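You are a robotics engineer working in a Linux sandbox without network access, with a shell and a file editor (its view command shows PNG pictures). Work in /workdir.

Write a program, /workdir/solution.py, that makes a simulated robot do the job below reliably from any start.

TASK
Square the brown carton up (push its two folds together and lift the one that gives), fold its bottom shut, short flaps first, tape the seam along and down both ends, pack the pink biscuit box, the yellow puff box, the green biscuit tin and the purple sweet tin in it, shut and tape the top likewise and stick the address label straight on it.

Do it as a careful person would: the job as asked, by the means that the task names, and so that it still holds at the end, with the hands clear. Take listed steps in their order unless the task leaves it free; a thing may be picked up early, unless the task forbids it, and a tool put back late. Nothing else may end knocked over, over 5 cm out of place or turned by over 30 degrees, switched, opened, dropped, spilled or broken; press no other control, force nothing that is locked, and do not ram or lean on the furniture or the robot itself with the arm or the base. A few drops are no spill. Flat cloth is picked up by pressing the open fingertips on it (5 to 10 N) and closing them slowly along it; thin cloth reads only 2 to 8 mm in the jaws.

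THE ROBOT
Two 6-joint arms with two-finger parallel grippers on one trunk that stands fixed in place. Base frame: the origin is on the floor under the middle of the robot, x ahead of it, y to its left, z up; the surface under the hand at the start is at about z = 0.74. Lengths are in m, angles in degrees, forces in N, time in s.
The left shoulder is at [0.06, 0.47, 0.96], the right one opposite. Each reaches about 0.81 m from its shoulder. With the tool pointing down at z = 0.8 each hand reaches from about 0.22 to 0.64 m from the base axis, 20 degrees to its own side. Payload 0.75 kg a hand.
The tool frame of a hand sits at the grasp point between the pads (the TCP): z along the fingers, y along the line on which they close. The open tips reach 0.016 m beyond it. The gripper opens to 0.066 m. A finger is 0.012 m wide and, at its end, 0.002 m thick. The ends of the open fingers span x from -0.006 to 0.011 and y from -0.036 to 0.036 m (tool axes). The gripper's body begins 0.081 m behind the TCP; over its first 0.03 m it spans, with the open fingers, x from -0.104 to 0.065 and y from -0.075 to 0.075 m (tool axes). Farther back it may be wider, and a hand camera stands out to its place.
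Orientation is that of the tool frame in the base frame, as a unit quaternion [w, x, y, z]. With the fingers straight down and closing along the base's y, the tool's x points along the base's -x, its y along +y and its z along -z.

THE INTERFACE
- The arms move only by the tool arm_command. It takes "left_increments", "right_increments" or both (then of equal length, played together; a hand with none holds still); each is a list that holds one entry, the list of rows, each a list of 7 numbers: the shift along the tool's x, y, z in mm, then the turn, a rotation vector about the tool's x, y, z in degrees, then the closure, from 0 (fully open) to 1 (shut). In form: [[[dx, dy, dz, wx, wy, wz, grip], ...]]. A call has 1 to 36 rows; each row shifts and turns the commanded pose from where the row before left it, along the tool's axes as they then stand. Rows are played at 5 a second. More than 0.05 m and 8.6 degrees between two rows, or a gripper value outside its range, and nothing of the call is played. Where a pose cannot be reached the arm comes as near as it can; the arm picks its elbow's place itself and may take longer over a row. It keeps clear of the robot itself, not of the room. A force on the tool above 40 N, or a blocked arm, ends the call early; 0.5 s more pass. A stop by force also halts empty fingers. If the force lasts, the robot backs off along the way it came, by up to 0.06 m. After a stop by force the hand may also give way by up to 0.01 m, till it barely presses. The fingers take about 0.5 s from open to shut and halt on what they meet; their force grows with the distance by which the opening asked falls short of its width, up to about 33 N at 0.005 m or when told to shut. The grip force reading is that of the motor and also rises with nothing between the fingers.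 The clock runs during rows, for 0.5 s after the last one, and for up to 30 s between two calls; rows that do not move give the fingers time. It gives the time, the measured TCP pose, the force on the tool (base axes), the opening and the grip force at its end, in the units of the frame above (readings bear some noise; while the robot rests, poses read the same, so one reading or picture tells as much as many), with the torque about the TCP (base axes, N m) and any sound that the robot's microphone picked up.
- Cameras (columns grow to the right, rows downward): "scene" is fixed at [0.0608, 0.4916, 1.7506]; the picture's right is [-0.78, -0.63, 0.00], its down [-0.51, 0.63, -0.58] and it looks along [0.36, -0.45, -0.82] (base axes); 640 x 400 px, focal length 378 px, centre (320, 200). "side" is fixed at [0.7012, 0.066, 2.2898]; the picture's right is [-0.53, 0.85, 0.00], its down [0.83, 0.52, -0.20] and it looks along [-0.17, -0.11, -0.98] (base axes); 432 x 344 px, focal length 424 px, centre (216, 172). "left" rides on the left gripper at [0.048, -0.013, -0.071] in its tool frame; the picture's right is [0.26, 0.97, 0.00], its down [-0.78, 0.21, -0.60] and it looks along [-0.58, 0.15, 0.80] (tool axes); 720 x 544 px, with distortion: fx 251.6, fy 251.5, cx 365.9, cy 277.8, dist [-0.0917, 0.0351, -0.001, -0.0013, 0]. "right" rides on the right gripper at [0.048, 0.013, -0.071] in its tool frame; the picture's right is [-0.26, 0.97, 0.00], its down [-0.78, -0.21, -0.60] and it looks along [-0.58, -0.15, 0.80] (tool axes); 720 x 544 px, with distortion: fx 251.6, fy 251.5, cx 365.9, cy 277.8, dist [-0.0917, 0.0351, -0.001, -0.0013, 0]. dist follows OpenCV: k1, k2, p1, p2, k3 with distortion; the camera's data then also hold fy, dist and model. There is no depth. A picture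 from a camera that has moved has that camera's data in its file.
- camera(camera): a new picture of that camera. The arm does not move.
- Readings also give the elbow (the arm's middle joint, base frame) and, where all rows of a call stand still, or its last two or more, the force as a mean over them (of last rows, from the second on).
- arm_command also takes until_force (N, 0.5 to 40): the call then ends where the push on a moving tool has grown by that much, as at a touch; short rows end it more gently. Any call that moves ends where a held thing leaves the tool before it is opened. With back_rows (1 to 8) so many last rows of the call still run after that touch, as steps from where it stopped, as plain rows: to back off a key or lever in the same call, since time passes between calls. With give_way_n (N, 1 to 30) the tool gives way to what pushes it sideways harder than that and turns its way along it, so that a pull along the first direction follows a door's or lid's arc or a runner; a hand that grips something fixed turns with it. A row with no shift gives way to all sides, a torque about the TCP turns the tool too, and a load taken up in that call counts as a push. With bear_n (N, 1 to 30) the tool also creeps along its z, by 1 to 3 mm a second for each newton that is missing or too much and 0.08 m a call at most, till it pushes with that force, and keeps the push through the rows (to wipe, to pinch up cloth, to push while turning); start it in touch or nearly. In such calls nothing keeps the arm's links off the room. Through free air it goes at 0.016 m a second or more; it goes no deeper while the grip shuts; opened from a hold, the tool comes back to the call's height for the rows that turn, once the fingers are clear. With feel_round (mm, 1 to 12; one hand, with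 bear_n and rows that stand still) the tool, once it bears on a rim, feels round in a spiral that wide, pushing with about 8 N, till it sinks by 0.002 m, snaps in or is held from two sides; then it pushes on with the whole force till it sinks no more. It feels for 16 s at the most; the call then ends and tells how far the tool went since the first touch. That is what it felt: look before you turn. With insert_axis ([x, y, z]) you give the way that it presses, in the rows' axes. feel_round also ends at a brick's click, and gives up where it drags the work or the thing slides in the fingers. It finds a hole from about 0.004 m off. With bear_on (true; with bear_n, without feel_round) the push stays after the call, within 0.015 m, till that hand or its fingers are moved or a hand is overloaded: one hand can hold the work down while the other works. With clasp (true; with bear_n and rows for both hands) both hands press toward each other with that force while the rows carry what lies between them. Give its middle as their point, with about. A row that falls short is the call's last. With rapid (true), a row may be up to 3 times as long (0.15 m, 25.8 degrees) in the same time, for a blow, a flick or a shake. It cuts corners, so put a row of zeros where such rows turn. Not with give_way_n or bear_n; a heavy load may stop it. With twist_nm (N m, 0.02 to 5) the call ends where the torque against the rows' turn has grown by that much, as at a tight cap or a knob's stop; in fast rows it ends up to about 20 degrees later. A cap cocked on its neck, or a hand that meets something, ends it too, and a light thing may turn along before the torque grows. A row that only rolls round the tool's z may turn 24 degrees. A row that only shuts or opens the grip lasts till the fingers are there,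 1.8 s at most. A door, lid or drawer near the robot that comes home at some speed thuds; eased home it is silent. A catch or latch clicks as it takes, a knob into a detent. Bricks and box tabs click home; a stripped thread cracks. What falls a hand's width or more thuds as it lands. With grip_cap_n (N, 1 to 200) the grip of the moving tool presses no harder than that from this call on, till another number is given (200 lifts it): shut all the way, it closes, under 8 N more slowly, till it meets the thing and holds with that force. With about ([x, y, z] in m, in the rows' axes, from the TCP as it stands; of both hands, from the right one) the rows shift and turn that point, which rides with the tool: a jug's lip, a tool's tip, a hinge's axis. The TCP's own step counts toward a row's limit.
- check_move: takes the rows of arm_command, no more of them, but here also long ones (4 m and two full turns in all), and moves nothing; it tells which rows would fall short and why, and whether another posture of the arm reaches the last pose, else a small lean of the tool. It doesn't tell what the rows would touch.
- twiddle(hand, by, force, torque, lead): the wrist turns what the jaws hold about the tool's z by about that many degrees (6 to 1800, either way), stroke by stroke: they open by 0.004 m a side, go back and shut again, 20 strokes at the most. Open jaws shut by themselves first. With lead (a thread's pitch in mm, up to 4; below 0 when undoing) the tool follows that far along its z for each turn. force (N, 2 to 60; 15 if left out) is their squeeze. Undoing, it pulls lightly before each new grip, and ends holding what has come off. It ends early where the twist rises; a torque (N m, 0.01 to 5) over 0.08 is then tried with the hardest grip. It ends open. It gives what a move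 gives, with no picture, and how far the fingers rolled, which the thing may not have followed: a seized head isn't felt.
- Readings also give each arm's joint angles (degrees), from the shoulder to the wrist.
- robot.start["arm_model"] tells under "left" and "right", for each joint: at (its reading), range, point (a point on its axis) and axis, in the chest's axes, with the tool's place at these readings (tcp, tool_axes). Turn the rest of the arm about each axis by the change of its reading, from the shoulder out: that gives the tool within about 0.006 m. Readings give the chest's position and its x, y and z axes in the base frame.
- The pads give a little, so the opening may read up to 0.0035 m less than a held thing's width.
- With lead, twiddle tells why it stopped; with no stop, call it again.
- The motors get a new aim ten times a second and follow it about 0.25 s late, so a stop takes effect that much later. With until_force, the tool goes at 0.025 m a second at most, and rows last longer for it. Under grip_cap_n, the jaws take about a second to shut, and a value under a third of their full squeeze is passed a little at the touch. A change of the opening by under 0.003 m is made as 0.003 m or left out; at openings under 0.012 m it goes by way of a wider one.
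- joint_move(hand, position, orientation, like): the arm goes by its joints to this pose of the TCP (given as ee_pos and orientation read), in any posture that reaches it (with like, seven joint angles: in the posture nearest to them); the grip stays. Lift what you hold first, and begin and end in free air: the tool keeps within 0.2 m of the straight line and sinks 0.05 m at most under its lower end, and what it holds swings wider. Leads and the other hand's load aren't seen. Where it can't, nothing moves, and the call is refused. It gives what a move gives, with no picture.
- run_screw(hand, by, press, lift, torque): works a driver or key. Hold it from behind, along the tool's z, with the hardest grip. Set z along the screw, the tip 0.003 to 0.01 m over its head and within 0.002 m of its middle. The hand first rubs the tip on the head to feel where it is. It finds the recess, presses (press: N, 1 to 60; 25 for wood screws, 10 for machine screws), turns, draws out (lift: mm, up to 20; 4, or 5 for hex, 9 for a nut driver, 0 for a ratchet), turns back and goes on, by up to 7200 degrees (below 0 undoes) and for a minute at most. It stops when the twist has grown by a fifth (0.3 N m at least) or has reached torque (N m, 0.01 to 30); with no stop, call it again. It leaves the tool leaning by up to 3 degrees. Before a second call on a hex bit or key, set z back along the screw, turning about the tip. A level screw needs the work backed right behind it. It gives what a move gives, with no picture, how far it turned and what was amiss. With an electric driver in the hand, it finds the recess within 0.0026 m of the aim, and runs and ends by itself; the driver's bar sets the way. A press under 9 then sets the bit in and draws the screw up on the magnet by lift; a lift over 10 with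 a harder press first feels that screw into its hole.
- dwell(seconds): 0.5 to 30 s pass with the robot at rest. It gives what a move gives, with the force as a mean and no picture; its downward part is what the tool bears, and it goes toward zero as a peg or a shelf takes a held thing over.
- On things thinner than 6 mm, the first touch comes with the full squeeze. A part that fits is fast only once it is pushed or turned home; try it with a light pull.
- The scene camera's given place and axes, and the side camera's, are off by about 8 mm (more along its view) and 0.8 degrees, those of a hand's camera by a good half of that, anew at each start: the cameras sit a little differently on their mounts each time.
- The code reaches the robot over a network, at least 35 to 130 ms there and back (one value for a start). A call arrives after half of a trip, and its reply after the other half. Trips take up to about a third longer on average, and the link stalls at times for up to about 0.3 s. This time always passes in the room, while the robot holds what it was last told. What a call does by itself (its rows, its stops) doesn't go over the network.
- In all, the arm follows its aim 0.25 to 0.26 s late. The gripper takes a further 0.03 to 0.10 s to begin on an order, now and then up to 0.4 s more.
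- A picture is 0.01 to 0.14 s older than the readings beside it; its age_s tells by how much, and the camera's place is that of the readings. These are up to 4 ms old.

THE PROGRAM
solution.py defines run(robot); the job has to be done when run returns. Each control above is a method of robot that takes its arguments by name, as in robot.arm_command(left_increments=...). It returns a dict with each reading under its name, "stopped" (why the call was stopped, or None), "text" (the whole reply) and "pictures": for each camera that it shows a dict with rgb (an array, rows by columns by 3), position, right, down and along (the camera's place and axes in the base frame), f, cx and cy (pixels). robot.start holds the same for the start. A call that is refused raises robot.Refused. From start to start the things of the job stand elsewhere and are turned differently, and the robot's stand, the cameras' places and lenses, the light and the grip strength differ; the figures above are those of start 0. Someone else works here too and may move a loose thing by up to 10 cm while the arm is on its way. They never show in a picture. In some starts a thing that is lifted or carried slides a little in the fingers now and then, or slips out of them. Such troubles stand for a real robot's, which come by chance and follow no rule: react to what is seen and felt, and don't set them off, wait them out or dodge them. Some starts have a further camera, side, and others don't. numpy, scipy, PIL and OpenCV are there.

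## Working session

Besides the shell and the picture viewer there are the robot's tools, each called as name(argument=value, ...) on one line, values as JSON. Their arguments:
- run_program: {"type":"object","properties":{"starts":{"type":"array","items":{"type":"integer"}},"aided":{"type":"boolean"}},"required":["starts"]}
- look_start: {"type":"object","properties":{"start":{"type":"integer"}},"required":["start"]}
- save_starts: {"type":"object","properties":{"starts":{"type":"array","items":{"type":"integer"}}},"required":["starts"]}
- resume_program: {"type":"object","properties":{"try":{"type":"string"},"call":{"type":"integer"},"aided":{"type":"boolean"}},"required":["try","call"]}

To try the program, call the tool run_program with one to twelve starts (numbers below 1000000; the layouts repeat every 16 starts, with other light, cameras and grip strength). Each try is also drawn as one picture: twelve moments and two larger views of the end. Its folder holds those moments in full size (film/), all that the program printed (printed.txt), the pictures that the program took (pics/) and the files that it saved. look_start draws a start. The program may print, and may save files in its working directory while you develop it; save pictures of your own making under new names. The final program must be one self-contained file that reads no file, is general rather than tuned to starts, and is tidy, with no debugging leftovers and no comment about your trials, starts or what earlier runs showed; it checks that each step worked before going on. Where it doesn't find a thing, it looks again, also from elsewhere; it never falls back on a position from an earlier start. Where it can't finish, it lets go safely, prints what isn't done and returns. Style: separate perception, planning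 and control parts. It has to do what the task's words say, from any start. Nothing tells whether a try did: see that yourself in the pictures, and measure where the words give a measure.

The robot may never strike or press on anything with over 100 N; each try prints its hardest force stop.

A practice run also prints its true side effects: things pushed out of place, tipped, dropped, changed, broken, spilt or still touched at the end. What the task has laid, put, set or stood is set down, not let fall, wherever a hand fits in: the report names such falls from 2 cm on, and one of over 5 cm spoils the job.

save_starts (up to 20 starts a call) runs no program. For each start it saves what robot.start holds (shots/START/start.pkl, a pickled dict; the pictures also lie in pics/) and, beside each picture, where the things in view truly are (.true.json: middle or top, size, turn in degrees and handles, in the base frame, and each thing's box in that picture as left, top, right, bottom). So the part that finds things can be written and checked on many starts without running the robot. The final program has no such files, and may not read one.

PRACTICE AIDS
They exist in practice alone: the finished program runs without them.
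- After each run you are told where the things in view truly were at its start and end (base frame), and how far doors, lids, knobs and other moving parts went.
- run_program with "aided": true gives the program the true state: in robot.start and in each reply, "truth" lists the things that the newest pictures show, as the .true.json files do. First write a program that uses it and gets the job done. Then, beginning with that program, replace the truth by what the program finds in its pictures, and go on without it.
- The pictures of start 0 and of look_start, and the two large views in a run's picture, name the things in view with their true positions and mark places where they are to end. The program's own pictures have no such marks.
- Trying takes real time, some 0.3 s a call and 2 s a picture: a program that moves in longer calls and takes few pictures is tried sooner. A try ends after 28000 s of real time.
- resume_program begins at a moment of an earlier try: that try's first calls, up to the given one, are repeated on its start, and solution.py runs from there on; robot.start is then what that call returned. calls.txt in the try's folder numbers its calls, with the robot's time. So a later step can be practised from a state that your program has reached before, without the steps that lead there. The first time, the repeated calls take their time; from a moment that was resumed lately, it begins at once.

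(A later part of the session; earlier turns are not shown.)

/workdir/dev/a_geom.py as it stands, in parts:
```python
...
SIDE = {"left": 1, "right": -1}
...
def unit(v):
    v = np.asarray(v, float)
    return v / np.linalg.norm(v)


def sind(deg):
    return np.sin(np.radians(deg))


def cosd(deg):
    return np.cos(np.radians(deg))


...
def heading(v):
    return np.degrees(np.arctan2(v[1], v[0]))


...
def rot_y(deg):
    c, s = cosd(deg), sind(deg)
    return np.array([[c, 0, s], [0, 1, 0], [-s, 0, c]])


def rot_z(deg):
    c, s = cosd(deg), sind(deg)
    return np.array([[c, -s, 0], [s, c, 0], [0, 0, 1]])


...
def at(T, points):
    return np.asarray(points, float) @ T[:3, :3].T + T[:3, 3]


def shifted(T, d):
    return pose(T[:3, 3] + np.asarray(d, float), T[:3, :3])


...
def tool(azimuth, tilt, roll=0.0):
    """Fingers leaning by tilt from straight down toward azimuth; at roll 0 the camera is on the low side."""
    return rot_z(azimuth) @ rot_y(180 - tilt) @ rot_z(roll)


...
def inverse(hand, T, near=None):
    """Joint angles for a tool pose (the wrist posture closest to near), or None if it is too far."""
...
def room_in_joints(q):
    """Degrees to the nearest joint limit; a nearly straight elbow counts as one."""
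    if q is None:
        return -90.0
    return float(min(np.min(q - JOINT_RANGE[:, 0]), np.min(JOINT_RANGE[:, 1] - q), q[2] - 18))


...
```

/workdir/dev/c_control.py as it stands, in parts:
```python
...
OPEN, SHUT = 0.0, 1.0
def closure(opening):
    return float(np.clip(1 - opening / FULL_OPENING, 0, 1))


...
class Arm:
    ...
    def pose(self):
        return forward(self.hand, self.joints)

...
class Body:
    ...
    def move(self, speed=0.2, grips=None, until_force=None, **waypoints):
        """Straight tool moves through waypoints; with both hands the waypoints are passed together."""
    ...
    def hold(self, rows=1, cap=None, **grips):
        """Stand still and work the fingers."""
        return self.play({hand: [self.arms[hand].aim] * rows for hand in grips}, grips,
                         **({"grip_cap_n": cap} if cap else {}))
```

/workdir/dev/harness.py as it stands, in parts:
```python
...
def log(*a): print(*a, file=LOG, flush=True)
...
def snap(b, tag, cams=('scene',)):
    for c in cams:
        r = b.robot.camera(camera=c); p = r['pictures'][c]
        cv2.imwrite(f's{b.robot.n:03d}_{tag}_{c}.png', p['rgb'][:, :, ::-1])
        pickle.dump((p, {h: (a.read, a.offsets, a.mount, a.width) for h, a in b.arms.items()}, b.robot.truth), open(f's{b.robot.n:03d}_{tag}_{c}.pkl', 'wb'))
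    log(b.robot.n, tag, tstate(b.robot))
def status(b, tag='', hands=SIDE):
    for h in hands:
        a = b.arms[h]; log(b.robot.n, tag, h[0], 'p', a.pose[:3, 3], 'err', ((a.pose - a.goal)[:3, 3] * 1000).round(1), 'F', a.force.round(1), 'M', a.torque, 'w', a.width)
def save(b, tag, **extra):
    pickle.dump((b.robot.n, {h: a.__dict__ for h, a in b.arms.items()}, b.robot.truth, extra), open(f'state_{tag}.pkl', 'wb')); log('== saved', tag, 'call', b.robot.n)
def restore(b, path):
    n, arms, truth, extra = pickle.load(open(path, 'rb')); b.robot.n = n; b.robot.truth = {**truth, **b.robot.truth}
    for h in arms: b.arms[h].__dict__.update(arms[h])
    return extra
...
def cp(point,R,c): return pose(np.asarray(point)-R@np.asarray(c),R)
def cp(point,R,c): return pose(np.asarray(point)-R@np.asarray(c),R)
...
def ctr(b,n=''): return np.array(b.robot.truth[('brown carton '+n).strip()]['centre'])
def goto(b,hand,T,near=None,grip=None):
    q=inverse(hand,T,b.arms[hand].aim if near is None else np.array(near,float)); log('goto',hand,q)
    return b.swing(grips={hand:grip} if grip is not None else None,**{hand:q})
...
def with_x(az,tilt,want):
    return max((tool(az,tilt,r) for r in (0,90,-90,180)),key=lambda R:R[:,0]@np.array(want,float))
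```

```bash
cd /workdir; dev/last "s*_scene.png" -c 4 -s 1 --crop 160,40,560,340 | cut -c1-220
```

```text
030_start2/
[ 0. -0. -1.]
goto left [ 16.945  45.356 102.899 104.526  81.179 -59.382]
74 at l p [0.456 0.124 0.852] err [ 0.6  4.1 -0.7] F [-6.2  5.4  3.9] M [-0.16 -0.15 -0.16] w 0.0657
74 at r p [ 0.457 -0.112  0.916] err [ 5.3  1.7 12.1] F [-0.6 -4.4 20.4] M [-0.26  0.06 -0.07] w 0.0393
75 at carton [0.455, -0.01, 0.742] yaw -90.0 tilt 0 bbf=0 btf=0 bw=90 fbf=0 ftf=0 lbf=0 ltf=0 lw=90 rbf=-0 rtf=-0 rw=90 
low [ 0.449 -0.124  0.88 ]
77 rolled l p [0.462 0.128 0.852] err [ 6.   8.5 -0.8] F [-2.7 12.2  1.8] M [-0.37 -0.04 -0.17] w 0.0653
77 rolled r p [ 0.458 -0.125  0.916] err [ 6.6  5.8 37. ] F [ -6.1 -11.7  29.2] M [-0.54  0.36 -0.14] w 0.037
78 rolled carton [0.458, -0.01, 0.742] yaw -91.0 tilt 0 bbf=0 btf=0 bw=88 fbf=0 ftf=0 lbf=0 ltf=0 lw=92 rbf=-0 rtf=-0 rw=92 
80 clamp l p [0.463 0.128 0.852] err [ 7.1  8.7 -0.5] F [-3.1 13.9  1.4] M [-0.45 -0.02 -0.29] w 0.0653
80 clamp r p [ 0.46  -0.131  0.9  ] err [ 8.1  8.5 39.4] F [ -4.  -14.2  32.8] M [-0.01  0.5   0.27] w 0.004
81 clamp carton [0.46, -0.008, 0.742] yaw -91.0 tilt 0 bbf=0 btf=0 bw=88 fbf=0 ftf=0 lbf=0 ltf=0 lw=92 rbf=-0 rtf=-0 rw=92 
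== saved clamp call 81
[[-0.    -1.     0.     0.453]
 [-0.574 -0.    -0.819  0.121]
 [ 0.819 -0.    -0.574  0.856]
 [ 0.     0.     0.     1.   ]]
82 mid l p [0.441 0.114 0.925] err [-6.3 -6.3 -0.7] F [ 1.6  6.7 -3.6] M [-0.13 -0.21 -0.16] w 0.0653
82 mid r p [ 0.443 -0.14   0.932] err [ 2.  -0.9 -4. ] F [ 8.2 -5.4 -3.8] M [ 0.01  0.12 -0.46] w 0.0083
83 mid carton [0.438, -0.016, 0.791] yaw -92.0 tilt 11 bbf=0 btf=0 bw=79 fbf=0 ftf~0 lbf=0 ltf=0 lw=101 rbf=-0 rtf=-0 rw=101 
84 up l p [0.432 0.096 0.906] err [-10.9 -24.8  24.6] F [-3.3  0.8 16.3] M [-0.19  0.19  0.15] w 0.0657
84 up r p [ 0.429 -0.117  0.902] err [-12.8  22.7  15.9] F [-0.6 -2.3 16.4] M [-0.13  0.32  0.66] w 0.0056
85 up carton [0.422, 0.006, 0.742] yaw -88.0 tilt 0 bbf=0 btf=0 bw=89 fbf=0 ftf=0 lbf=0 ltf=0 lw=91 rbf=-0 rtf=-0 rw=91 
86 down l p [0.435 0.093 0.905] err [ -8.  -27.6  39.7] F [-3.8  1.2 26.8] M [-0.26  0.36 -0.06] w 0.0653
86 down r p [ 0.429 -0.112  0.901] err [-12.9  27.6  30.5] F [-5.8 -2.6 26.1] M [-0.05  0.4   0.34] w 0.0043
87 down carton [0.422, 0.006, 0.742] yaw -88.0 tilt 0 bbf=0 btf=0 bw=87 fbf~0 ftf=0 lbf=0 ltf=0 lw=93 rbf=-0 rtf=-0 rw=93 
== saved down call 87
92 free carton [0.448, 0.049, 0.742] yaw -91.0 tilt 0 bbf=0 btf=2 bw=134 fbf~0 ftf~0 lbf=0 ltf=0 lw=46 rbf=-0 rtf=-0 rw=46 
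== saved free call 92
{'name': 'brown carton', 'centre': [0.448, 0.049, 0.742], 'size': [0.22, 0.096, 0.004], 'yaw': -91.0, 'tilt': 0, 'foot_top_z': [0.74, 0.743], 'at': 119.9}
{'name': 'brown carton inside', 'top': [0.406, 0.05, 0.818], 'size': [0.208, 0.138], 'yaw': -91.0, 'at': 119.9}
{'name': 'brown carton back bottom flap', 'centre': [0.359, -0.052, 0.854], 'handles': [[0.329, -0.087, 0.854]], 'moves': 'turns', 'axis': [-0.02, -1.0, 0.0], 'pivot': [0.398, -0.053, 0.854], 'now': 0.1, 'shut_open': [90
{'name': 'brown carton front bottom flap', 'centre': [0.36, 0.021, 0.742], 'handles': [[0.331, 0.057, 0.742]], 'moves': 'turns', 'axis': [0.01, 1.0, 0.0], 'pivot': [0.398, 0.02, 0.742], 'now': 0.3, 'shut_open': [90.0, 0.
{'name': 'brown carton left bottom flap', 'centre': [0.367, 0.111, 0.799], 'handles': [[0.337, 0.095, 0.817]], 'moves': 'turns', 'axis': [-0.02, -0.69, 0.73], 'pivot': [0.405, 0.11, 0.799], 'now': 0.0, 'shut_open': [90.0
{'name': 'brown carton right bottom flap', 'centre': [0.362, -0.111, 0.797], 'handles': [[0.332, -0.094, 0.779]], 'moves': 'turns', 'axis': [0.02, 0.69, -0.73], 'pivot': [0.4, -0.112, 0.797], 'now': -0.0, 'shut_open': [9
{'name': 'brown carton back wall', 'centre': [0.446, -0.054, 0.854], 'moves': 'turns', 'axis': [-1.0, 0.02, 0.0], 'pivot': [0.443, -0.164, 0.852], 'now': 133.5, 'shut_open': [90.0, 0.0], 'at': 119.9}
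{'name': 'brown carton left wall', 'centre': [0.449, 0.109, 0.799], 'moves': 'turns', 'axis': [-1.0, 0.02, 0.0], 'pivot': [0.448, 0.056, 0.853], 'now': 46.5, 'shut_open': [90.0, 0.0], 'at': 119.9}
{'name': 'brown carton right wall', 'centre': [0.444, -0.114, 0.797], 'moves': 'turns', 'axis': [-1.0, 0.02, 0.0], 'pivot': [0.445, -0.061, 0.743], 'now': 46.5, 'shut_open': [90.0, 0.0], 'at': 119.9}
{'name': 'brown carton back top flap', 'centre': [0.532, -0.056, 0.853], 'handles': [[0.562, -0.056, 0.852]], 'moves': 'turns', 'axis': [0.02, 1.0, 0.0], 'pivot': [0.494, -0.055, 0.854], 'now': 1.6, 'shut_open': [90.0, 0
{'name': 'brown carton left top flap', 'centre': [0.532, 0.107, 0.799], 'handles': [[0.562, 0.107, 0.799]], 'moves': 'turns', 'axis': [0.02, 0.69, -0.73], 'pivot': [0.494, 0.108, 0.799], 'now': 0.0, 'shut_open': [90.0, 0
{'name': 'brown carton right top flap', 'centre': [0.527, -0.115, 0.797], 'handles': [[0.556, -0.116, 0.797]], 'moves': 'turns', 'axis': [-0.02, -0.69, 0.73], 'pivot': [0.488, -0.114, 0.797], 'now': -0.1, 'shut_open': [9
{'name': 'brown carton front top flap', 'centre': [0.508, 0.009, 0.742], 'handles': [[0.538, 0.01, 0.742]], 'moves': 'turns', 'axis': [0.04, -1.0, 0.0], 'pivot': [0.47, 0.007, 0.742], 'now': 0.4, 'shut_open': [90.0, 0.0]
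```

View /workdir/v/a.png

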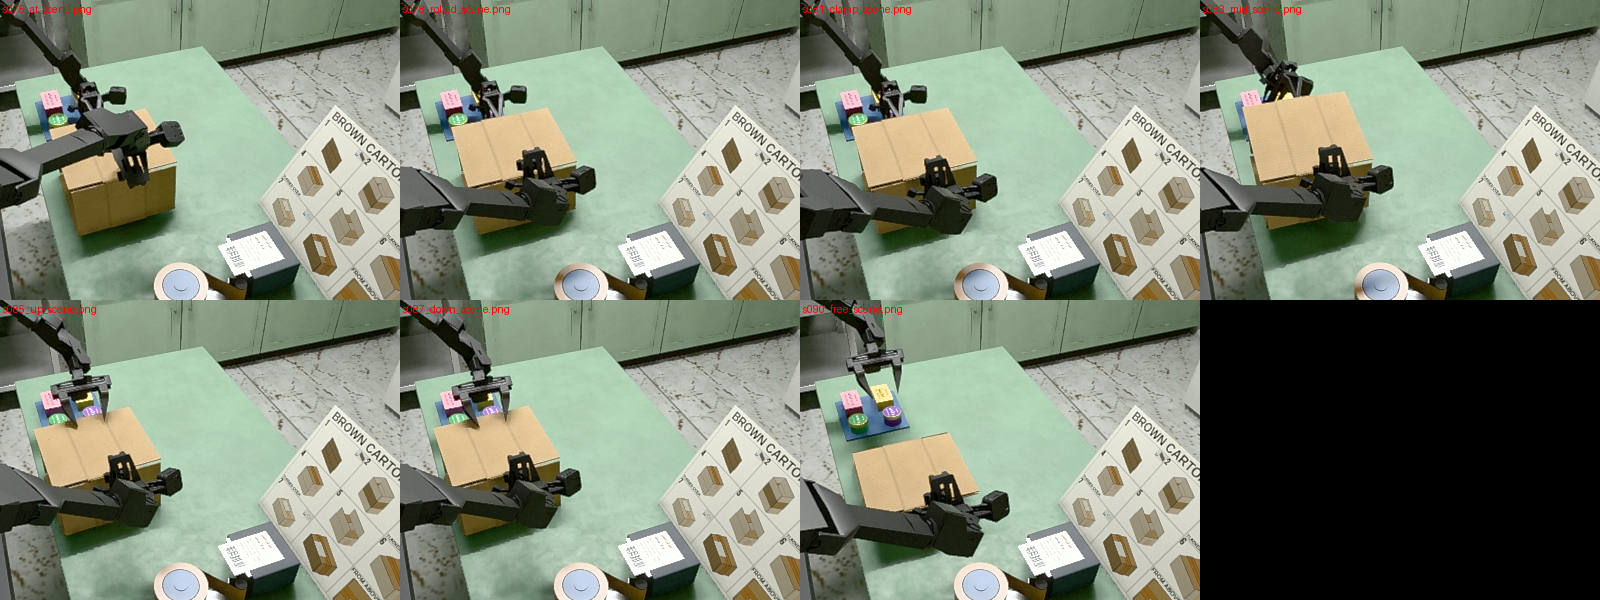

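```bash
cd /workdir; cat > /tmp/a.py <<'EOF'
exec(open('/workdir/dev/dv.py').read())
for xc,t0,xe,up in ((0.455,55,0.35,0.03),(0.50,62,0.36,0.02),(0.5,68,0.38,0.02),(0.52,70,0.38,0.0)):
  for yc in (-0.02,):
    print('xc',xc,'t0',t0,'xe',xe)
    for h,s in SIDE.items():
        G=pose((-0.1195+0.04,s*0.112,up),tool(0,t0)); q=None
        for a,z in ((0,0.8185),(30,0.885),(60,0.895),(90,0.868)):
            T=pose((xc+(xe-xc)*a/90,yc,z),rot_y(a))@G; q=inverse(h,T,q)
            print('  ',h,a,T[:3,3],'wrist',at(T,(0,0,-0.2)),None if q is None else q.round(0),round(room_in_joints(q)))
EOF
python3 /tmp/a.py
```

```text
xc 0.455 t0 55 xe 0.35
   left 0 [0.376 0.092 0.849] wrist [0.212 0.092 0.963] [ 68.  31. 107. -78.  51. 127.] 39
   left 30 [0.366 0.092 0.951] wrist [0.282 0.092 1.132] [ 60.  19.  89. -25.  61.  70.] 51
   left 60 [0.371 0.092 0.979] wrist [0.389 0.092 1.178] [49. 30. 63.  4. 91. 49.] 35
   left 90 [0.38  0.092 0.948] wrist [0.495 0.092 1.111] [ 41.  53.  32.  26. 119.  49.] 7
   right 0 [ 0.376 -0.132  0.849] wrist [ 0.212 -0.132  0.963] [ 66.  27. 116. -84.  49. 132.] 43
   right 30 [ 0.366 -0.132  0.951] wrist [ 0.282 -0.132  1.132] [ 57.  13.  98. -25.  57.  68.] 57
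   right 60 [ 0.371 -0.132  0.979] wrist [ 0.389 -0.132  1.178] [46. 23. 73.  4. 87. 46.] 39
   right 90 [ 0.38  -0.132  0.948] wrist [ 0.495 -0.132  1.111] [ 38.  44.  50.  22. 113.  42.] 13
xc 0.5 t0 62 xe 0.36
   left 0 [0.42  0.092 0.839] wrist [0.244 0.092 0.932] [ 64.  37. 103. -90.  53. 134.] 33
   left 30 [0.394 0.092 0.942] wrist [0.289 0.092 1.112] [ 59.  21.  90. -33.  56.  75.] 49
   left 60 [0.384 0.092 0.974] wrist [0.377 0.092 1.174] [50. 28. 66. -2. 84. 50.] 42
   left 90 [0.38  0.092 0.948] wrist [0.474 0.092 1.124] [ 42.  47.  42.  20. 111.  46.] 15
   right 0 [ 0.42  -0.132  0.839] wrist [ 0.244 -0.132  0.932] [ 61.  33. 112. -96.  51. 140.] 35
   right 30 [ 0.394 -0.132  0.942] wrist [ 0.289 -0.132  1.112] [ 56.  15.  99. -34.  52.  74.] 55
   right 60 [ 0.384 -0.132  0.974] wrist [ 0.377 -0.132  1.174] [47. 22. 77. -1. 80. 47.] 46
   right 90 [ 0.38  -0.132  0.948] wrist [ 0.474 -0.132  1.124] [ 39.  39.  57.  18. 106.  41.] 20
xc 0.5 t0 68 xe 0.38
   left 0 [0.42  0.092 0.839] wrist [0.235 0.092 0.913] [ 65.  39. 104. -96.  58. 140.] 31
   left 30 [0.401 0.092 0.942] wrist [0.278 0.092 1.1  ] [ 60.  21.  93. -42.  53.  82.] 49
   left 60 [0.398 0.092 0.974] wrist [0.37  0.092 1.172] [51. 27. 68. -6. 80. 52.] 43
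   left 90 [0.4   0.092 0.948] wrist [0.475 0.092 1.133] [ 42.  47.  40.  15. 109.  45.] 17
   right 0 [ 0.42  -0.132  0.839] wrist [ 0.235 -0.132  0.913] [  63.   36.  113. -101.   57.  146.] 29
   right 30 [ 0.401 -0.132  0.942] wrist [ 0.278 -0.132  1.1  ] [ 57.  15. 102. -43.  49.  82.] 55
   right 60 [ 0.398 -0.132  0.974] wrist [ 0.37  -0.132  1.172] [47. 21. 78. -6. 76. 49.] 49
   right 90 [ 0.4   -0.132  0.948] wrist [ 0.475 -0.132  1.133] [ 39.  39.  55.  14. 103.  40.] 23
xc 0.52 t0 70 xe 0.38
   left 0 [0.441 0.092 0.819] wrist [0.253 0.092 0.887] [  63.   44.  101. -100.   58.  143.] 26
   left 30 [0.404 0.092 0.925] wrist [0.276 0.092 1.078] [ 60.  22.  95. -46.  51.  87.] 48
   left 60 [0.387 0.092 0.964] wrist [0.352 0.092 1.161] [52. 25. 74. -8. 75. 54.] 45
   left 90 [0.38  0.092 0.948] wrist [0.448 0.092 1.135] [ 44.  41.  51.  14. 102.  45.] 24
   right 0 [ 0.441 -0.132  0.819] wrist [ 0.253 -0.132  0.887] [  60.   41.  110. -106.   58.  150.] 25
   right 30 [ 0.404 -0.132  0.925] wrist [ 0.276 -0.132  1.078] [ 57.  17. 104. -48.  47.  88.] 53
   right 60 [ 0.387 -0.132  0.964] wrist [ 0.352 -0.132  1.161] [49. 19. 83. -8. 71. 51.] 51
   right 90 [ 0.38  -0.132  0.948] wrist [ 0.448 -0.132  1.135] [41. 34. 64. 13. 98. 41.] 28
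```

```bash
cd /workdir/dev; cat > e4.py <<'EOF'
def experiment(b):
    restore(b,'../017_start2/state_a94.pkl'); L,R=b.arms['left'],b.arms['right']
    R.push=np.array([0,3,-13]); b.hold(3,right=R.grip); L.push=np.zeros(3)
    b.move(0.05,left=shifted(L.goal,(0,0.02,0.02))); b.move(0.15,left=shifted(L.goal,(0,0.0,0.13)))
    c=ctr(b); x,y=c[0]-0.002,c[1]
    G={h:pose((-0.1195+0.035,s*0.112,0.02),tool(0,55)) for h,s in SIDE.items()}
    C0=pose((x,y,0.8185)); back=pose((0,0,-0.075))
    goto(b,'left',shifted(C0@G['left']@back,(0,0.02,0.07)),near=[68,31,107,-78,51,127]); b.move(0.1,left=C0@G['left']@back); b.move(0.06,left=C0@G['left']); status(b,'at'); snap(b,'at',['scene','left'])
    b.hold(3,cap=12,left=SHUT); status(b,'pinch',['left'])
    R.push=np.zeros(3); b.move(0.05,right=shifted(R.goal,(0,-0.03,0.03))); snap(b,'let')
    goto(b,'right',shifted(C0@G['right']@back,(0,-0.03,0.07)),near=[66,27,116,-84,49,132],grip=0); b.move(0.1,right=C0@G['right']@back); b.move(0.06,right=C0@G['right'])
    b.hold(3,cap=12,right=SHUT); status(b,'pinch2'); snap(b,'pinch2'); save(b,'pinched')
    Cs=[pose((x+(0.36-x)*a/90,y,0.74+0.012+0.1235*sind(a)+0.0785*cosd(a)),rot_y(a)) for a in range(0,91,10)]
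    b.move(0.08,**{h:[C@G[h] for C in Cs[:5]] for h in SIDE}); status(b,'mid'); snap(b,'mid')
    b.move(0.08,**{h:[C@G[h] for C in Cs[5:]] for h in SIDE}); status(b,'up'); snap(b,'up')
    C=shifted(Cs[-1],(0,0,-0.013)); b.move(0.03,**{h:C@G[h] for h in SIDE}); status(b,'down'); snap(b,'down'); save(b,'down',C=C)
    b.hold(3,left=closure(0.04),right=closure(0.04)); snap(b,'open')
    b.move(0.1,**{h:C@G[h]@back for h in SIDE}); snap(b,'free',['scene','left','right']); save(b,'free',C=C)
    for n,t in b.robot.truth.items():
        if 'carton' in n: log(n,t.get('centre'),t.get('now'))
EOF
./mk e4.py
```

```text
(no output)
```

resume_program(try="017_start2", call=69, aided=true)

```text
start 2: the program ran to its end; ended at 136 s after 24 calls; force stops 0; side effects: post carton right bottom is still touched; post carton back bottom is still touched; picture: runs/031_start2/film.png
truly, at the start (base frame, m): brown carton middle [0.45, 0.045, 0.742], turned -90.0 degrees; pink biscuit box middle [0.372, 0.39, 0.766], turned -90.0 degrees; brown carton inside top [0.407, 0.045, 0.818], turned -90.0 degrees; yellow puff box middle [0.468, 0.39, 0.766], turned -90.0 degrees; green biscuit tin middle [0.372, 0.282, 0.766], turned -90.0 degrees; purple sweet tin middle [0.468, 0.282, 0.766], turned -90.0 degrees; address label middle [0.654, -0.345, 0.815], turned -90.0 degrees; order board middle [0.42, 0.345, 0.744], turned -90.0 degrees; brown carton back bottom flap middle [0.363, -0.105, 0.751], turned to 0.0 degrees (shut 90.0, open 0.0); brown carton front bottom flap middle [0.363, 0.045, 0.742], turned to 0.0 degrees (shut 90.0, open 0.0); brown carton left bottom flap middle [0.367, 0.08, 0.748], turned to 0.0 degrees (shut 90.0, open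 0.0); brown carton right bottom flap middle [0.367, -0.14, 0.744], turned to -0.0 degrees (shut 90.0, open 0.0); brown carton back wall middle [0.45, -0.105, 0.751], turned to 178.0 degrees (shut 90.0, open 0.0); brown carton left wall middle [0.45, 0.08, 0.748], turned to 2.0 degrees (shut 90.0, open 0.0); brown carton right wall middle [0.45, -0.14, 0.744], turned to 2.0 degrees (shut 90.0, open 0.0); brown carton back top flap middle [0.536, -0.105, 0.751], turned to 0.0 degrees (shut 90.0, open 0.0)
truly, at the end (base frame, m): brown carton middle [0.307, 0.012, 0.864], turned -77.0 degrees; pink biscuit box middle [0.372, 0.39, 0.766], turned -90.0 degrees; brown carton inside top [0.382, 0.029, 0.906], turned -77.0 degrees; yellow puff box middle [0.468, 0.39, 0.766], turned -90.0 degrees; green biscuit tin middle [0.372, 0.282, 0.766], turned -90.0 degrees; purple sweet tin middle [0.473, 0.284, 0.766], turned -90.0 degrees; address label middle [0.654, -0.345, 0.815], turned -90.0 degrees; brown carton left bottom flap middle [0.356, 0.102, 0.946], turned to 0.3 degrees (shut 90.0, open 0.0); brown carton right bottom flap middle [0.406, -0.116, 0.946], turned to -0.4 degrees (shut 90.0, open 0.0); brown carton right wall middle [0.406, -0.116, 0.864], turned to 61.8 degrees (shut 90.0, open 0.0); brown carton left wall middle [0.357, 0.102, 0.864], turned to 61.8 degrees (shut 90.0, open 0.0); brown carton front bottom flap middle [0.308, 0.012, 0.95], turned to 1.3 degrees (shut 90.0, open 0.0); brown carton back bottom flap middle [0.456, -0.026, 0.95], turned to -0.6 degrees (shut 90.0, open 0.0); brown carton back wall middle [0.455, -0.026, 0.864], turned to 118.2 degrees (shut 90.0, open 0.0); brown carton right top flap middle [0.406, -0.116, 0.782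], turned to -0.1 degrees (shut 90.0, open 0.0); brown carton left top flap middle [0.356, 0.102, 0.782], turned to 0.0 degrees (shut 90.0, open 0.0)
truly, parts that move: brown carton back bottom flap turns from 90 (shut) to 0 (open) degrees: 0 at the start, -0.7 to 0 on the way, -0.6 at the end; brown carton front bottom flap turns from 90 (shut) to 0 (open) degrees: 0 at the start, 0 to 1.3 on the way, 1.3 at the end; brown carton left bottom flap turns from 90 (shut) to 0 (open) degrees: 0 at the start, 0 to 3.2 on the way, 0.3 at the end; brown carton right bottom flap turns from 90 (shut) to 0 (open) degrees: -0 at the start, -1.2 to -0 on the way, -0.4 at the end; brown carton back wall turns from 90 (shut) to 0 (open) degrees: 178 at the start, 89 to 178 on the way, 118.2 at the end; brown carton left wall turns from 90 (shut) to 0 (open) degrees: 2 at the start, 2 to 91 on the way, 61.8 at the end; brown carton right wall turns from 90 (shut) to 0 (open) degrees: 2 at the start, 2 to 91 on the way, 61.8 at the end; brown carton back top flap turns from 90 (shut) to 0 (open) degrees: 0 at the start, 0 to 0 on the way, 0 at the end
EXC
```

```bash
cd /workdir; dev/last "s*_scene.png" -c 4 -s 1 --crop 120,40,520,340 | cut -c1-220
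```

```text
031_start2/
goto left [ 76.586  11.044 115.045 -66.192  60.565 115.504]
75 at l p [0.367 0.103 0.838] err [-1.2  1.9 -1. ] F [-1.7  3.7  2.8] M [ 0.05 -0.06  0.13] w 0.0657
75 at r p [ 0.456 -0.11   0.916] err [ 4.7  3.  12.3] F [ 0.7 -1.9 18.2] M [-0.24  0.05 -0.02] w 0.0389
77 at carton [0.456, -0.01, 0.742] yaw -90.0 tilt 0 bbf=-0 btf=0 bw=89 fbf=0 ftf=0 lbf=0 ltf=0 lw=91 rbf=-0 rtf=-0 rw=91 
78 pinch l p [0.369 0.103 0.837] err [ 1.   2.3 -1.5] F [-1.7  3.1  2. ] M [-0.03  0.04  0.05] w 0.0026
80 let carton [0.455, -0.01, 0.747] yaw -90.0 tilt 3 bbf=-0 btf=0 bw=95 fbf=0 ftf~0 lbf=0 ltf~0 lw=85 rbf=-0 rtf=-0 rw=85 
goto right [ 75.288   6.192 122.014 -67.879  58.787 117.293]
84 pinch2 l p [0.369 0.1   0.837] err [ 0.  -0.5 -1.9] F [-0.7  1.4  0.8] M [0.18 0.07 0.13] w 0.003
84 pinch2 r p [ 0.37  -0.123  0.836] err [ 1.6 -0.1 -2.9] F [-1.  -2.   0.9] M [ 0.09 -0.03 -0.07] w 0.0026
85 pinch2 carton [0.455, -0.011, 0.757] yaw -91.0 tilt 8 bbf=-0 btf=0 bw=100 fbf=1 ftf~0 lbf=1 ltf=0 lw=80 rbf=-1 rtf=-0 rw=80 
== saved pinched call 85
86 mid l p [0.357 0.1   0.959] err [-2.8 -0.8 -1.7] F [-3.7  4.1 -1.7] M [-0.03  0.05 -0.07] w 0.0026
86 mid r p [ 0.36  -0.124  0.959] err [ 0.4 -0.8 -2. ] F [-1.9 -4.  -0.6] M [ 0.1  -0.15  0.01] w 0.0026
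87 mid carton [0.372, -0.012, 0.844] yaw -85.0 tilt 40 bbf=-0 btf~0 bw=100 fbf=1 ftf~0 lbf=0 ltf=0 lw=80 rbf=-1 rtf=-0 rw=80 
88 up l p [0.378 0.1   0.96 ] err [-2.2 -0.9 -0.4] F [-7.5  6.5 -2.3] M [-0.02 -0.06  0.  ] w 0.0026
88 up r p [ 0.38  -0.125  0.958] err [ 0.4 -1.8 -1.8] F [-6.9 -5.3 -3.2] M [ 0.03 -0.13 -0.05] w 0.0026
89 up carton [0.299, -0.013, 0.875] yaw -81.0 tilt 90 bbf=-0 btf~0 bw=100 fbf=1 ftf~0 lbf=1 ltf=0 lw=80 rbf=-1 rtf=-0 rw=80 
90 down l p [0.378 0.1   0.95 ] err [-1.5 -1.4  2.7] F [ 7.5 -7.7  4.7] M [ 0.07  0.23 -0.12] w 0.0026
90 down r p [ 0.383 -0.125  0.947] err [ 3.4 -2.  -0.5] F [3.4 0.3 3.9] M [-0.07  0.1   0.03] w 0.0026
91 down carton [0.3, -0.014, 0.865] yaw -80.0 tilt 90 bbf=-0 btf~0 bw=100 fbf=1 ftf~0 lbf=0 ltf=0 lw=80 rbf=-0 rtf=-0 rw=80 
== saved down call 91
93 open carton [0.307, 0.012, 0.864] yaw -77.0 tilt 90 bbf=-1 btf~0 bw=118 fbf=1 ftf~0 lbf=0 ltf=0 lw=62 rbf=-0 rtf=-0 rw=62 
Traceback (most recent call last):
  File "solution.py", line 456, in run
    try: experiment(b)
         ~~~~~~~~~~^^^
  File "solution.py", line 498, in experiment
    b.move(0.1,**{h:C@G[h]@back for h in SIDE}); snap(b,'free',['scene','left','right']); save(b,'free',C=C)
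    ~~~~~~^^^^^^^^^^^^^^^^^^^^^^^^^^^^^^^^^^^^^
  File "solution.py", line 385, in move
    paths = {hand: self.arms[hand].joints_along(p) for hand, p in poses.items()}
                   ~~~~~~~~~~~~~~~~~~~~~~~~~~~~^^^
  File "solution.py", line 264, in joints_along
    raise Trouble(f"the {self.hand} hand cannot reach {np.round(T[:3, 3], 3)}")
<run_path>.Trouble: the left hand cannot reach [0.402 0.101 0.978]
```

View /workdir/v/a.png

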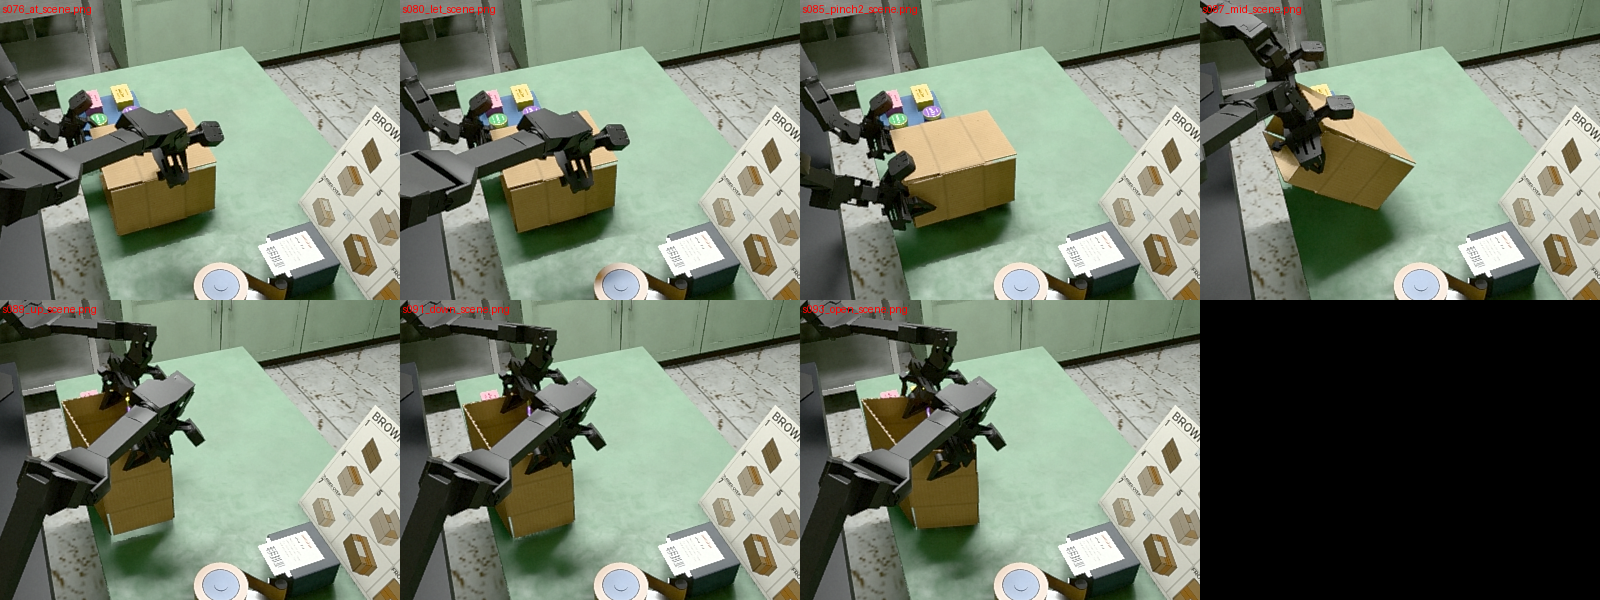

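```bash
cd /workdir/dev; cat >> harness.py <<'EOF'
def hinge(b,name):
    """frame of a flap: origin on hinge, x inward, y along hinge, z up"""
    t=b.robot.truth['brown carton '+name]; y=unit(np.array(t['axis'])*[1,1,0]); return pose(t['pivot'],np.c_[np.cross(y,Z),y,Z])
def onflap(F,a,r,v=0,off=0.0035): return at(F,(r*sind(a)-off*cosd(a),v,r*cosd(a)+off*sind(a)))
EOF
cat > e4.py <<'EOF'
def experiment(b):
    C=restore(b,'../031_start2/state_down.pkl')['C']; L,R=b.arms['left'],b.arms['right']
    b.hold(3,cap=200,left=SHUT)
    b.hold(3,right=closure(0.03)); snap(b,'open')
    b.move(0.1,right=shifted(R.goal,(-0.01,0,0.06)))
    snap(b,'up',['scene','right']); F=hinge(b,'right bottom flap'); log(F, b.robot.truth['brown carton right bottom flap'])
    Rr=with_x(heading(F[:3,0]),25,X); c=(0.0025,0,0.017)
    goto(b,'right',cp(onflap(F,0,0.10,off=0.03),Rr,c),grip=closure(0.002))
    b.move(0.1,right=cp(onflap(F,0,0.045,off=0.015),Rr,c))
    last=0
    for a in (30,60,90):
        b.move(0.04,right=[cp(onflap(F,t,0.045),Rr,c) for t in np.linspace(last,a,4)]); last=a; status(b,f'a{a}'); snap(b,f'a{a}')
    save(b,'a90',F=F)
    b.move(0.05,right=[cp(onflap(F,t,0.045),Rr,c) for t in (70,50,30,10)]); snap(b,'rel90')
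    b.move(0.05,right=[cp(onflap(F,t,0.04),Rr,c) for t in (30,50,70,90,110,125)]); status(b,'a125'); snap(b,'a125',['scene','right']); save(b,'a125',F=F)
    b.move(0.05,right=[cp(onflap(F,t,0.04),Rr,c) for t in (110,90,70,50,30)]); snap(b,'rel125')
    b.robot.dwell(seconds=10); snap(b,'wait')
    b.hold(3,left=closure(0.05)); snap(b,'leftopen',['scene','right']); save(b,'end',F=F)
EOF
./mk e4.py
```

```text
(no output)
```

resume_program(try="031_start2", call=91, aided=true)

```text
start 2: the program ran to its end; ended at 169 s after 26 calls; force stops 0; side effects: none; picture: runs/032_start2/film.png
truly, at the start (base frame, m): brown carton middle [0.45, 0.045, 0.742], turned -90.0 degrees; pink biscuit box middle [0.372, 0.39, 0.766], turned -90.0 degrees; brown carton inside top [0.407, 0.045, 0.818], turned -90.0 degrees; yellow puff box middle [0.468, 0.39, 0.766], turned -90.0 degrees; green biscuit tin middle [0.372, 0.282, 0.766], turned -90.0 degrees; purple sweet tin middle [0.468, 0.282, 0.766], turned -90.0 degrees; address label middle [0.654, -0.345, 0.815], turned -90.0 degrees; order board middle [0.42, 0.345, 0.744], turned -90.0 degrees; brown carton back bottom flap middle [0.363, -0.105, 0.751], turned to 0.0 degrees (shut 90.0, open 0.0); brown carton front bottom flap middle [0.363, 0.045, 0.742], turned to 0.0 degrees (shut 90.0, open 0.0); brown carton left bottom flap middle [0.367, 0.08, 0.748], turned to 0.0 degrees (shut 90.0, open 0.0); brown carton right bottom flap middle [0.367, -0.14, 0.744], turned to -0.0 degrees (shut 90.0, open 0.0); brown carton back wall middle [0.45, -0.105, 0.751], turned to 178.0 degrees (shut 90.0, open 0.0); brown carton left wall middle [0.45, 0.08, 0.748], turned to 2.0 degrees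 (shut 90.0, open 0.0); brown carton right wall middle [0.45, -0.14, 0.744], turned to 2.0 degrees (shut 90.0, open 0.0); brown carton back top flap middle [0.536, -0.105, 0.751], turned to 0.0 degrees (shut 90.0, open 0.0)
truly, at the end (base frame, m): brown carton middle [0.365, 0.025, 0.864], turned -42.0 degrees; pink biscuit box middle [0.372, 0.39, 0.766], turned -90.0 degrees; brown carton inside top [0.417, 0.082, 0.906], turned -42.0 degrees; yellow puff box middle [0.468, 0.39, 0.766], turned -90.0 degrees; green biscuit tin middle [0.372, 0.282, 0.766], turned -90.0 degrees; address label middle [0.654, -0.345, 0.815], turned -90.0 degrees; brown carton left bottom flap middle [0.36, 0.102, 0.946], turned to -0.4 degrees (shut 90.0, open 0.0); brown carton right bottom flap middle [0.524, -0.048, 0.946], turned to 1.4 degrees (shut 90.0, open 0.0); brown carton front bottom flap middle [0.365, 0.024, 0.95], turned to -0.2 degrees (shut 90.0, open 0.0); brown carton left wall middle [0.36, 0.102, 0.864], turned to 42.1 degrees (shut 90.0, open 0.0); brown carton right wall middle [0.524, -0.049, 0.864], turned to 42.1 degrees (shut 90.0, open 0.0); brown carton back bottom flap middle [0.518, 0.029, 0.95], turned to -1.3 degrees (shut 90.0, open 0.0); brown carton back wall middle [0.518, 0.028, 0.864], turned to 137.9 degrees (shut 90.0, open 0.0); brown carton left top flap middle [0.36, 0.102, 0.782], turned to 0.0 degrees (shut 90.0, open 0.0); brown carton right top flap middle [0.524, -0.049, 0.782], turned to -0.1 degrees (shut 90.0, open 0.0); brown carton front top flap middle [0.365, 0.024, 0.778], turned to -0.5 degrees (shut 90.0, open 0.0)
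truly, parts that move: brown carton back bottom flap turns from 90 (shut) to 0 (open) degrees: 0 at the start, -1.3 to 1.1 on the way, -1.3 at the end; brown carton front bottom flap turns from 90 (shut) to 0 (open) degrees: 0 at the start, -0.2 to 1.3 on the way, -0.2 at the end; brown carton left bottom flap turns from 90 (shut) to 0 (open) degrees: 0 at the start, -0.4 to 3.2 on the way, -0.4 at the end; brown carton right bottom flap turns from 90 (shut) to 0 (open) degrees: -0 at the start, -1.2 to 4.8 on the way, 1.4 at the end; brown carton back wall turns from 90 (shut) to 0 (open) degrees: 178 at the start, 89 to 178 on the way, 137.9 at the end; brown carton left wall turns from 90 (shut) to 0 (open) degrees: 2 at the start, 2 to 91 on the way, 42.1 at the end; brown carton right wall turns from 90 (shut) to 0 (open) degrees: 2 at the start, 2 to 91 on the way, 42.1 at the end; brown carton back top flap turns from 90 (shut) to 0 (open) degrees: 0 at the start, 0 to 1.1 on the way, 1.1 at the end
```

```bash
cd /workdir; dev/last "s*_scene.png" -c 5 -s 1 --crop 120,20,440,300 | cut -c1-220
```

```text
032_start2/
94 open carton [0.318, -0.01, 0.865] yaw -71.0 tilt 90 bbf=1 btf~0 bw=110 fbf=1 ftf=1 lbf=0 ltf=0 lw=70 rbf=-0 rtf=-0 rw=70 
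97 up carton [0.338, 0.0, 0.864] yaw -59.0 tilt 90 bbf=1 btf=0 bw=121 fbf=-0 ftf=1 lbf=-0 ltf=0 lw=59 rbf=-0 rtf~-0 rw=59 
[[ 0.01  -1.     0.     0.472]
 [ 1.     0.01   0.    -0.096]
 [-0.     0.     1.     0.909]
 [ 0.     0.     0.     1.   ]] {'name': 'brown carton right bottom flap', 'centre': [0.472, -0.096, 0.947], 'handles': [[0.448, -0.096, 0.977]], 'moves': 'turns', 'axis': [-1.0, 0.01, 0.0], 'pivot': [0.472, -0.096, 0.90
goto right [  31.716   24.722   65.611   21.543   76.643 -150.325]
100 a30 l p [0.379 0.102 0.951] err [-0.9  0.7  4. ] F [-2.2  1.9 -1.6] M [-0.07  0.   -0.03] w 0.0023
100 a30 r p [ 0.478 -0.094  0.964] err [  8.7 -10.7  -1.3] F [-4.7 -6.1  1.2] M [ 0.08 -0.08 -0.01] w 0.0017
101 a30 carton [0.347, 0.007, 0.865] yaw -54.0 tilt 90 bbf=-0 btf~0 bw=126 fbf=-0 ftf=1 lbf=-0 ltf=0 lw=54 rbf=4 rtf=-0 rw=54 
102 a60 l p [0.379 0.102 0.951] err [-1.1  1.4  3.9] F [-1.2  3.  -0.5] M [ 0.03  0.04 -0.06] w 0.0023
102 a60 r p [ 0.483 -0.08   0.95 ] err [ 12.8 -13.6   0.2] F [-3.3 -7.8  0.6] M [-0.09  0.11  0.04] w 0.0017
103 a60 carton [0.356, 0.016, 0.865] yaw -48.0 tilt 90 bbf=-1 btf~0 bw=132 fbf=-0 ftf=1 lbf=0 ltf=0 lw=48 rbf=5 rtf=-0 rw=48 
104 a90 l p [0.379 0.102 0.951] err [-1.1  1.4  4. ] F [-1.8  1.6 -2.2] M [ 0.15  0.07 -0.11] w 0.0023
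104 a90 r p [ 0.48  -0.067  0.93 ] err [10.1 -9.2  2.2] F [ 2.5 -1.6  3.8] M [-0.03  0.07  0.04] w 0.0017
105 a90 carton [0.363, 0.023, 0.865] yaw -43.0 tilt 90 bbf=-1 btf=1 bw=138 fbf=-0 ftf~1 lbf=0 ltf=0 lw=42 rbf=2 rtf=-0 rw=42 
== saved a90 call 105
107 rel90 carton [0.364, 0.022, 0.865] yaw -43.0 tilt 90 bbf=-1 btf~1 bw=138 fbf=-0 ftf=0 lbf=-0 ltf=0 lw=42 rbf=2 rtf=-0 rw=42 
108 a125 l p [0.379 0.102 0.951] err [-0.8  1.2  4.2] F [ 0.   0.5 -0.2] M [ 0.1   0.11 -0.03] w 0.0023
108 a125 r p [ 0.471 -0.067  0.905] err [1.  1.5 0.5] F [1.5 0.5 2.2] M [-0.04  0.03  0.07] w 0.002
110 a125 carton [0.365, 0.023, 0.865] yaw -42.0 tilt 90 bbf=-1 btf=1 bw=138 fbf=-0 ftf~0 lbf=-0 ltf=0 lw=42 rbf=2 rtf=-0 rw=42 
== saved a125 call 110
112 rel125 carton [0.365, 0.023, 0.865] yaw -42.0 tilt 90 bbf=-1 btf~1 bw=138 fbf=-0 ftf=-0 lbf=-0 ltf=0 lw=42 rbf=2 rtf=-0 rw=42 
114 wait carton [0.365, 0.023, 0.865] yaw -42.0 tilt 89 bbf=-1 btf~1 bw=138 fbf=-0 ftf=-0 lbf=-0 ltf=0 lw=42 rbf=2 rtf=-0 rw=42 
117 leftopen carton [0.365, 0.025, 0.864] yaw -42.0 tilt 90 bbf=-1 btf~1 bw=138 fbf=-0 ftf=-0 lbf=-0 ltf=0 lw=42 rbf=1 rtf=-0 rw=42 
== saved end call 117
```

View /workdir/v/a.png

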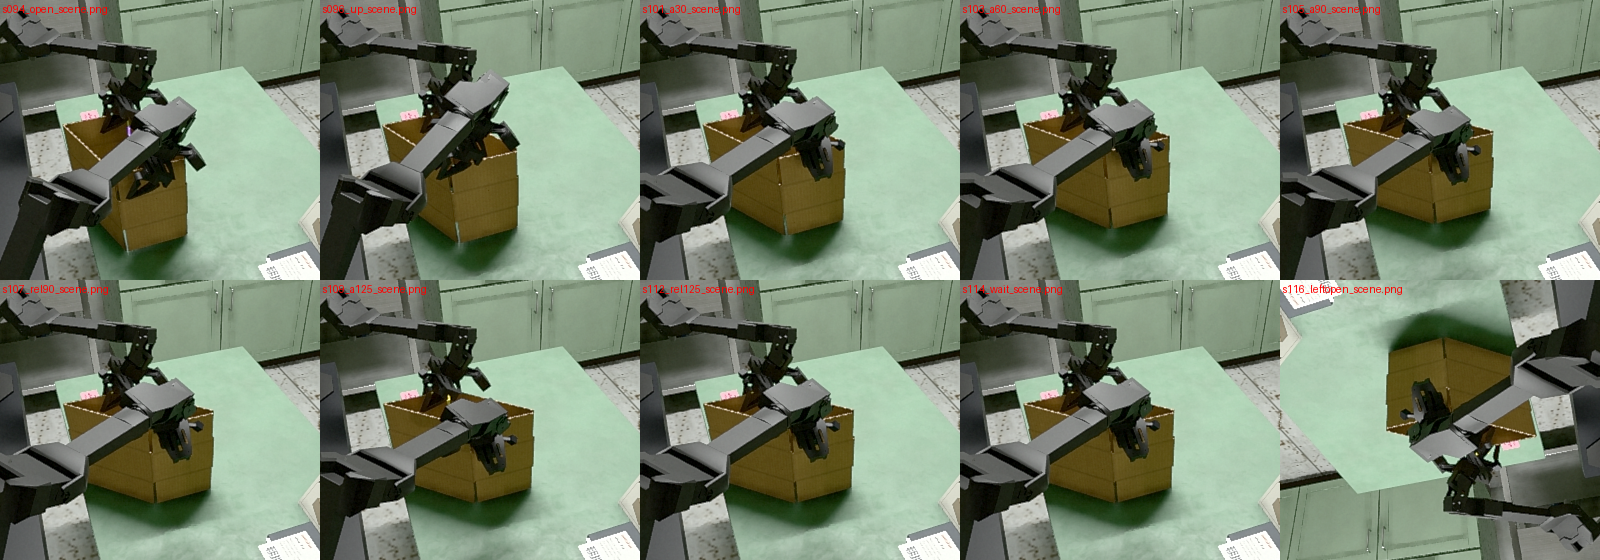

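```bash
cd /workdir/dev; cat > e4.py <<'EOF'
def experiment(b):
    C=restore(b,'../031_start2/state_down.pkl')['C']; L,R=b.arms['left'],b.arms['right']
    b.hold(3,cap=200,left=SHUT,right=SHUT); snap(b,'firm')
    T0={h:a.goal for h,a in b.arms.items()}; mid=(T0['left'][:3,3]+T0['right'][:3,3])/2
    def sheared(h,a):
        p=T0[h][:3,3]; wall=p-np.array([0.02,0,0]); m=mid-np.array([0.02,0,0]); q=m+rot_z(-a/2)@(wall-m)
        return pose(q+rot_z(a/2)@(p-wall)+[-0.02*min(1,a/15),0,0.0],rot_z(a/2)@T0[h][:3,:3])
    last=0
    for a in (15,30,42,20,0):
        b.move(0.05,**{h:[sheared(h,t) for t in np.linspace(last,a,4)[1:]] for h in SIDE}); last=a; status(b,f'a{a}'); snap(b,f'a{a}')
    b.hold(3,left=closure(0.04),right=closure(0.04)); snap(b,'open'); save(b,'open')
    b.robot.dwell(seconds=10); snap(b,'wait')
EOF
./mk e4.py
```

```text
(no output)
```

resume_program(try="031_start2", call=91, aided=true)

```text
start 2: the program ran to its end; ended at 154 s after 16 calls; force stops 0; side effects: none; picture: runs/033_start2/film.png
truly, at the start (base frame, m): brown carton middle [0.45, 0.045, 0.742], turned -90.0 degrees; pink biscuit box middle [0.372, 0.39, 0.766], turned -90.0 degrees; brown carton inside top [0.407, 0.045, 0.818], turned -90.0 degrees; yellow puff box middle [0.468, 0.39, 0.766], turned -90.0 degrees; green biscuit tin middle [0.372, 0.282, 0.766], turned -90.0 degrees; purple sweet tin middle [0.468, 0.282, 0.766], turned -90.0 degrees; address label middle [0.654, -0.345, 0.815], turned -90.0 degrees; order board middle [0.42, 0.345, 0.744], turned -90.0 degrees; brown carton back bottom flap middle [0.363, -0.105, 0.751], turned to 0.0 degrees (shut 90.0, open 0.0); brown carton front bottom flap middle [0.363, 0.045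, 0.742], turned to 0.0 degrees (shut 90.0, open 0.0); brown carton left bottom flap middle [0.367, 0.08, 0.748], turned to 0.0 degrees (shut 90.0, open 0.0); brown carton right bottom flap middle [0.367, -0.14, 0.744], turned to -0.0 degrees (shut 90.0, open 0.0); brown carton back wall middle [0.45, -0.105, 0.751], turned to 178.0 degrees (shut 90.0, open 0.0); brown carton left wall middle [0.45, 0.08, 0.748], turned to 2.0 degrees (shut 90.0, open 0.0); brown carton right wall middle [0.45, -0.14, 0.744], turned to 2.0 degrees (shut 90.0, open 0.0); brown carton back top flap middle [0.536, -0.105, 0.751], turned to 0.0 degrees (shut 90.0, open 0.0)
truly, at the end (base frame, m): brown carton middle [0.298, -0.006, 0.864], turned -80.0 degrees; pink biscuit box middle [0.372, 0.39, 0.766], turned -90.0 degrees; brown carton inside top [0.374, 0.007, 0.906], turned -80.0 degrees; yellow puff box middle [0.468, 0.39, 0.766], turned -90.0 degrees; green biscuit tin middle [0.372, 0.282, 0.766], turned -90.0 degrees; address label middle [0.654, -0.345, 0.815], turned -90.0 degrees; brown carton right bottom flap middle [0.394, -0.121, 0.946], turned to 0.5 degrees (shut 90.0, open 0.0); brown carton left bottom flap middle [0.356, 0.099, 0.946], turned to 0.5 degrees (shut 90.0, open 0.0); brown carton right wall middle [0.395, -0.121, 0.864], turned to 75.9 degrees (shut 90.0, open 0.0); brown carton left wall middle [0.356, 0.099, 0.864], turned to 75.9 degrees (shut 90.0, open 0.0); brown carton back bottom flap middle [0.453, -0.015, 0.95], turned to -1.5 degrees (shut 90.0, open 0.0); brown carton front bottom flap middle [0.299, -0.006, 0.95], turned to 0.8 degrees (shut 90.0, open 0.0); brown carton back wall middle [0.452, -0.015, 0.864], turned to 104.1 degrees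 (shut 90.0, open 0.0); brown carton right top flap middle [0.394, -0.121, 0.782], turned to -0.1 degrees (shut 90.0, open 0.0); brown carton left top flap middle [0.356, 0.099, 0.782], turned to 0.0 degrees (shut 90.0, open 0.0); brown carton back top flap middle [0.451, -0.015, 0.778], turned to 0.4 degrees (shut 90.0, open 0.0)
truly, parts that move: brown carton back bottom flap turns from 90 (shut) to 0 (open) degrees: 0 at the start, -8.3 to 0 on the way, -1.5 at the end; brown carton front bottom flap turns from 90 (shut) to 0 (open) degrees: 0 at the start, 0 to 1.3 on the way, 0.8 at the end; brown carton left bottom flap turns from 90 (shut) to 0 (open) degrees: 0 at the start, 0 to 1.9 on the way, 0.5 at the end; brown carton right bottom flap turns from 90 (shut) to 0 (open) degrees: -0 at the start, -0.3 to 2.5 on the way, 0.5 at the end; brown carton back wall turns from 90 (shut) to 0 (open) degrees: 178 at the start, 61.2 to 178 on the way, 104.1 at the end; brown carton left wall turns from 90 (shut) to 0 (open) degrees: 2 at the start, 2 to 118.9 on the way, 75.9 at the end; brown carton right wall turns from 90 (shut) to 0 (open) degrees: 2 at the start, 2 to 118.8 on the way, 75.9 at the end; brown carton back top flap turns from 90 (shut) to 0 (open) degrees: 0 at the start, 0 to 0.4 on the way, 0.4 at the end
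```

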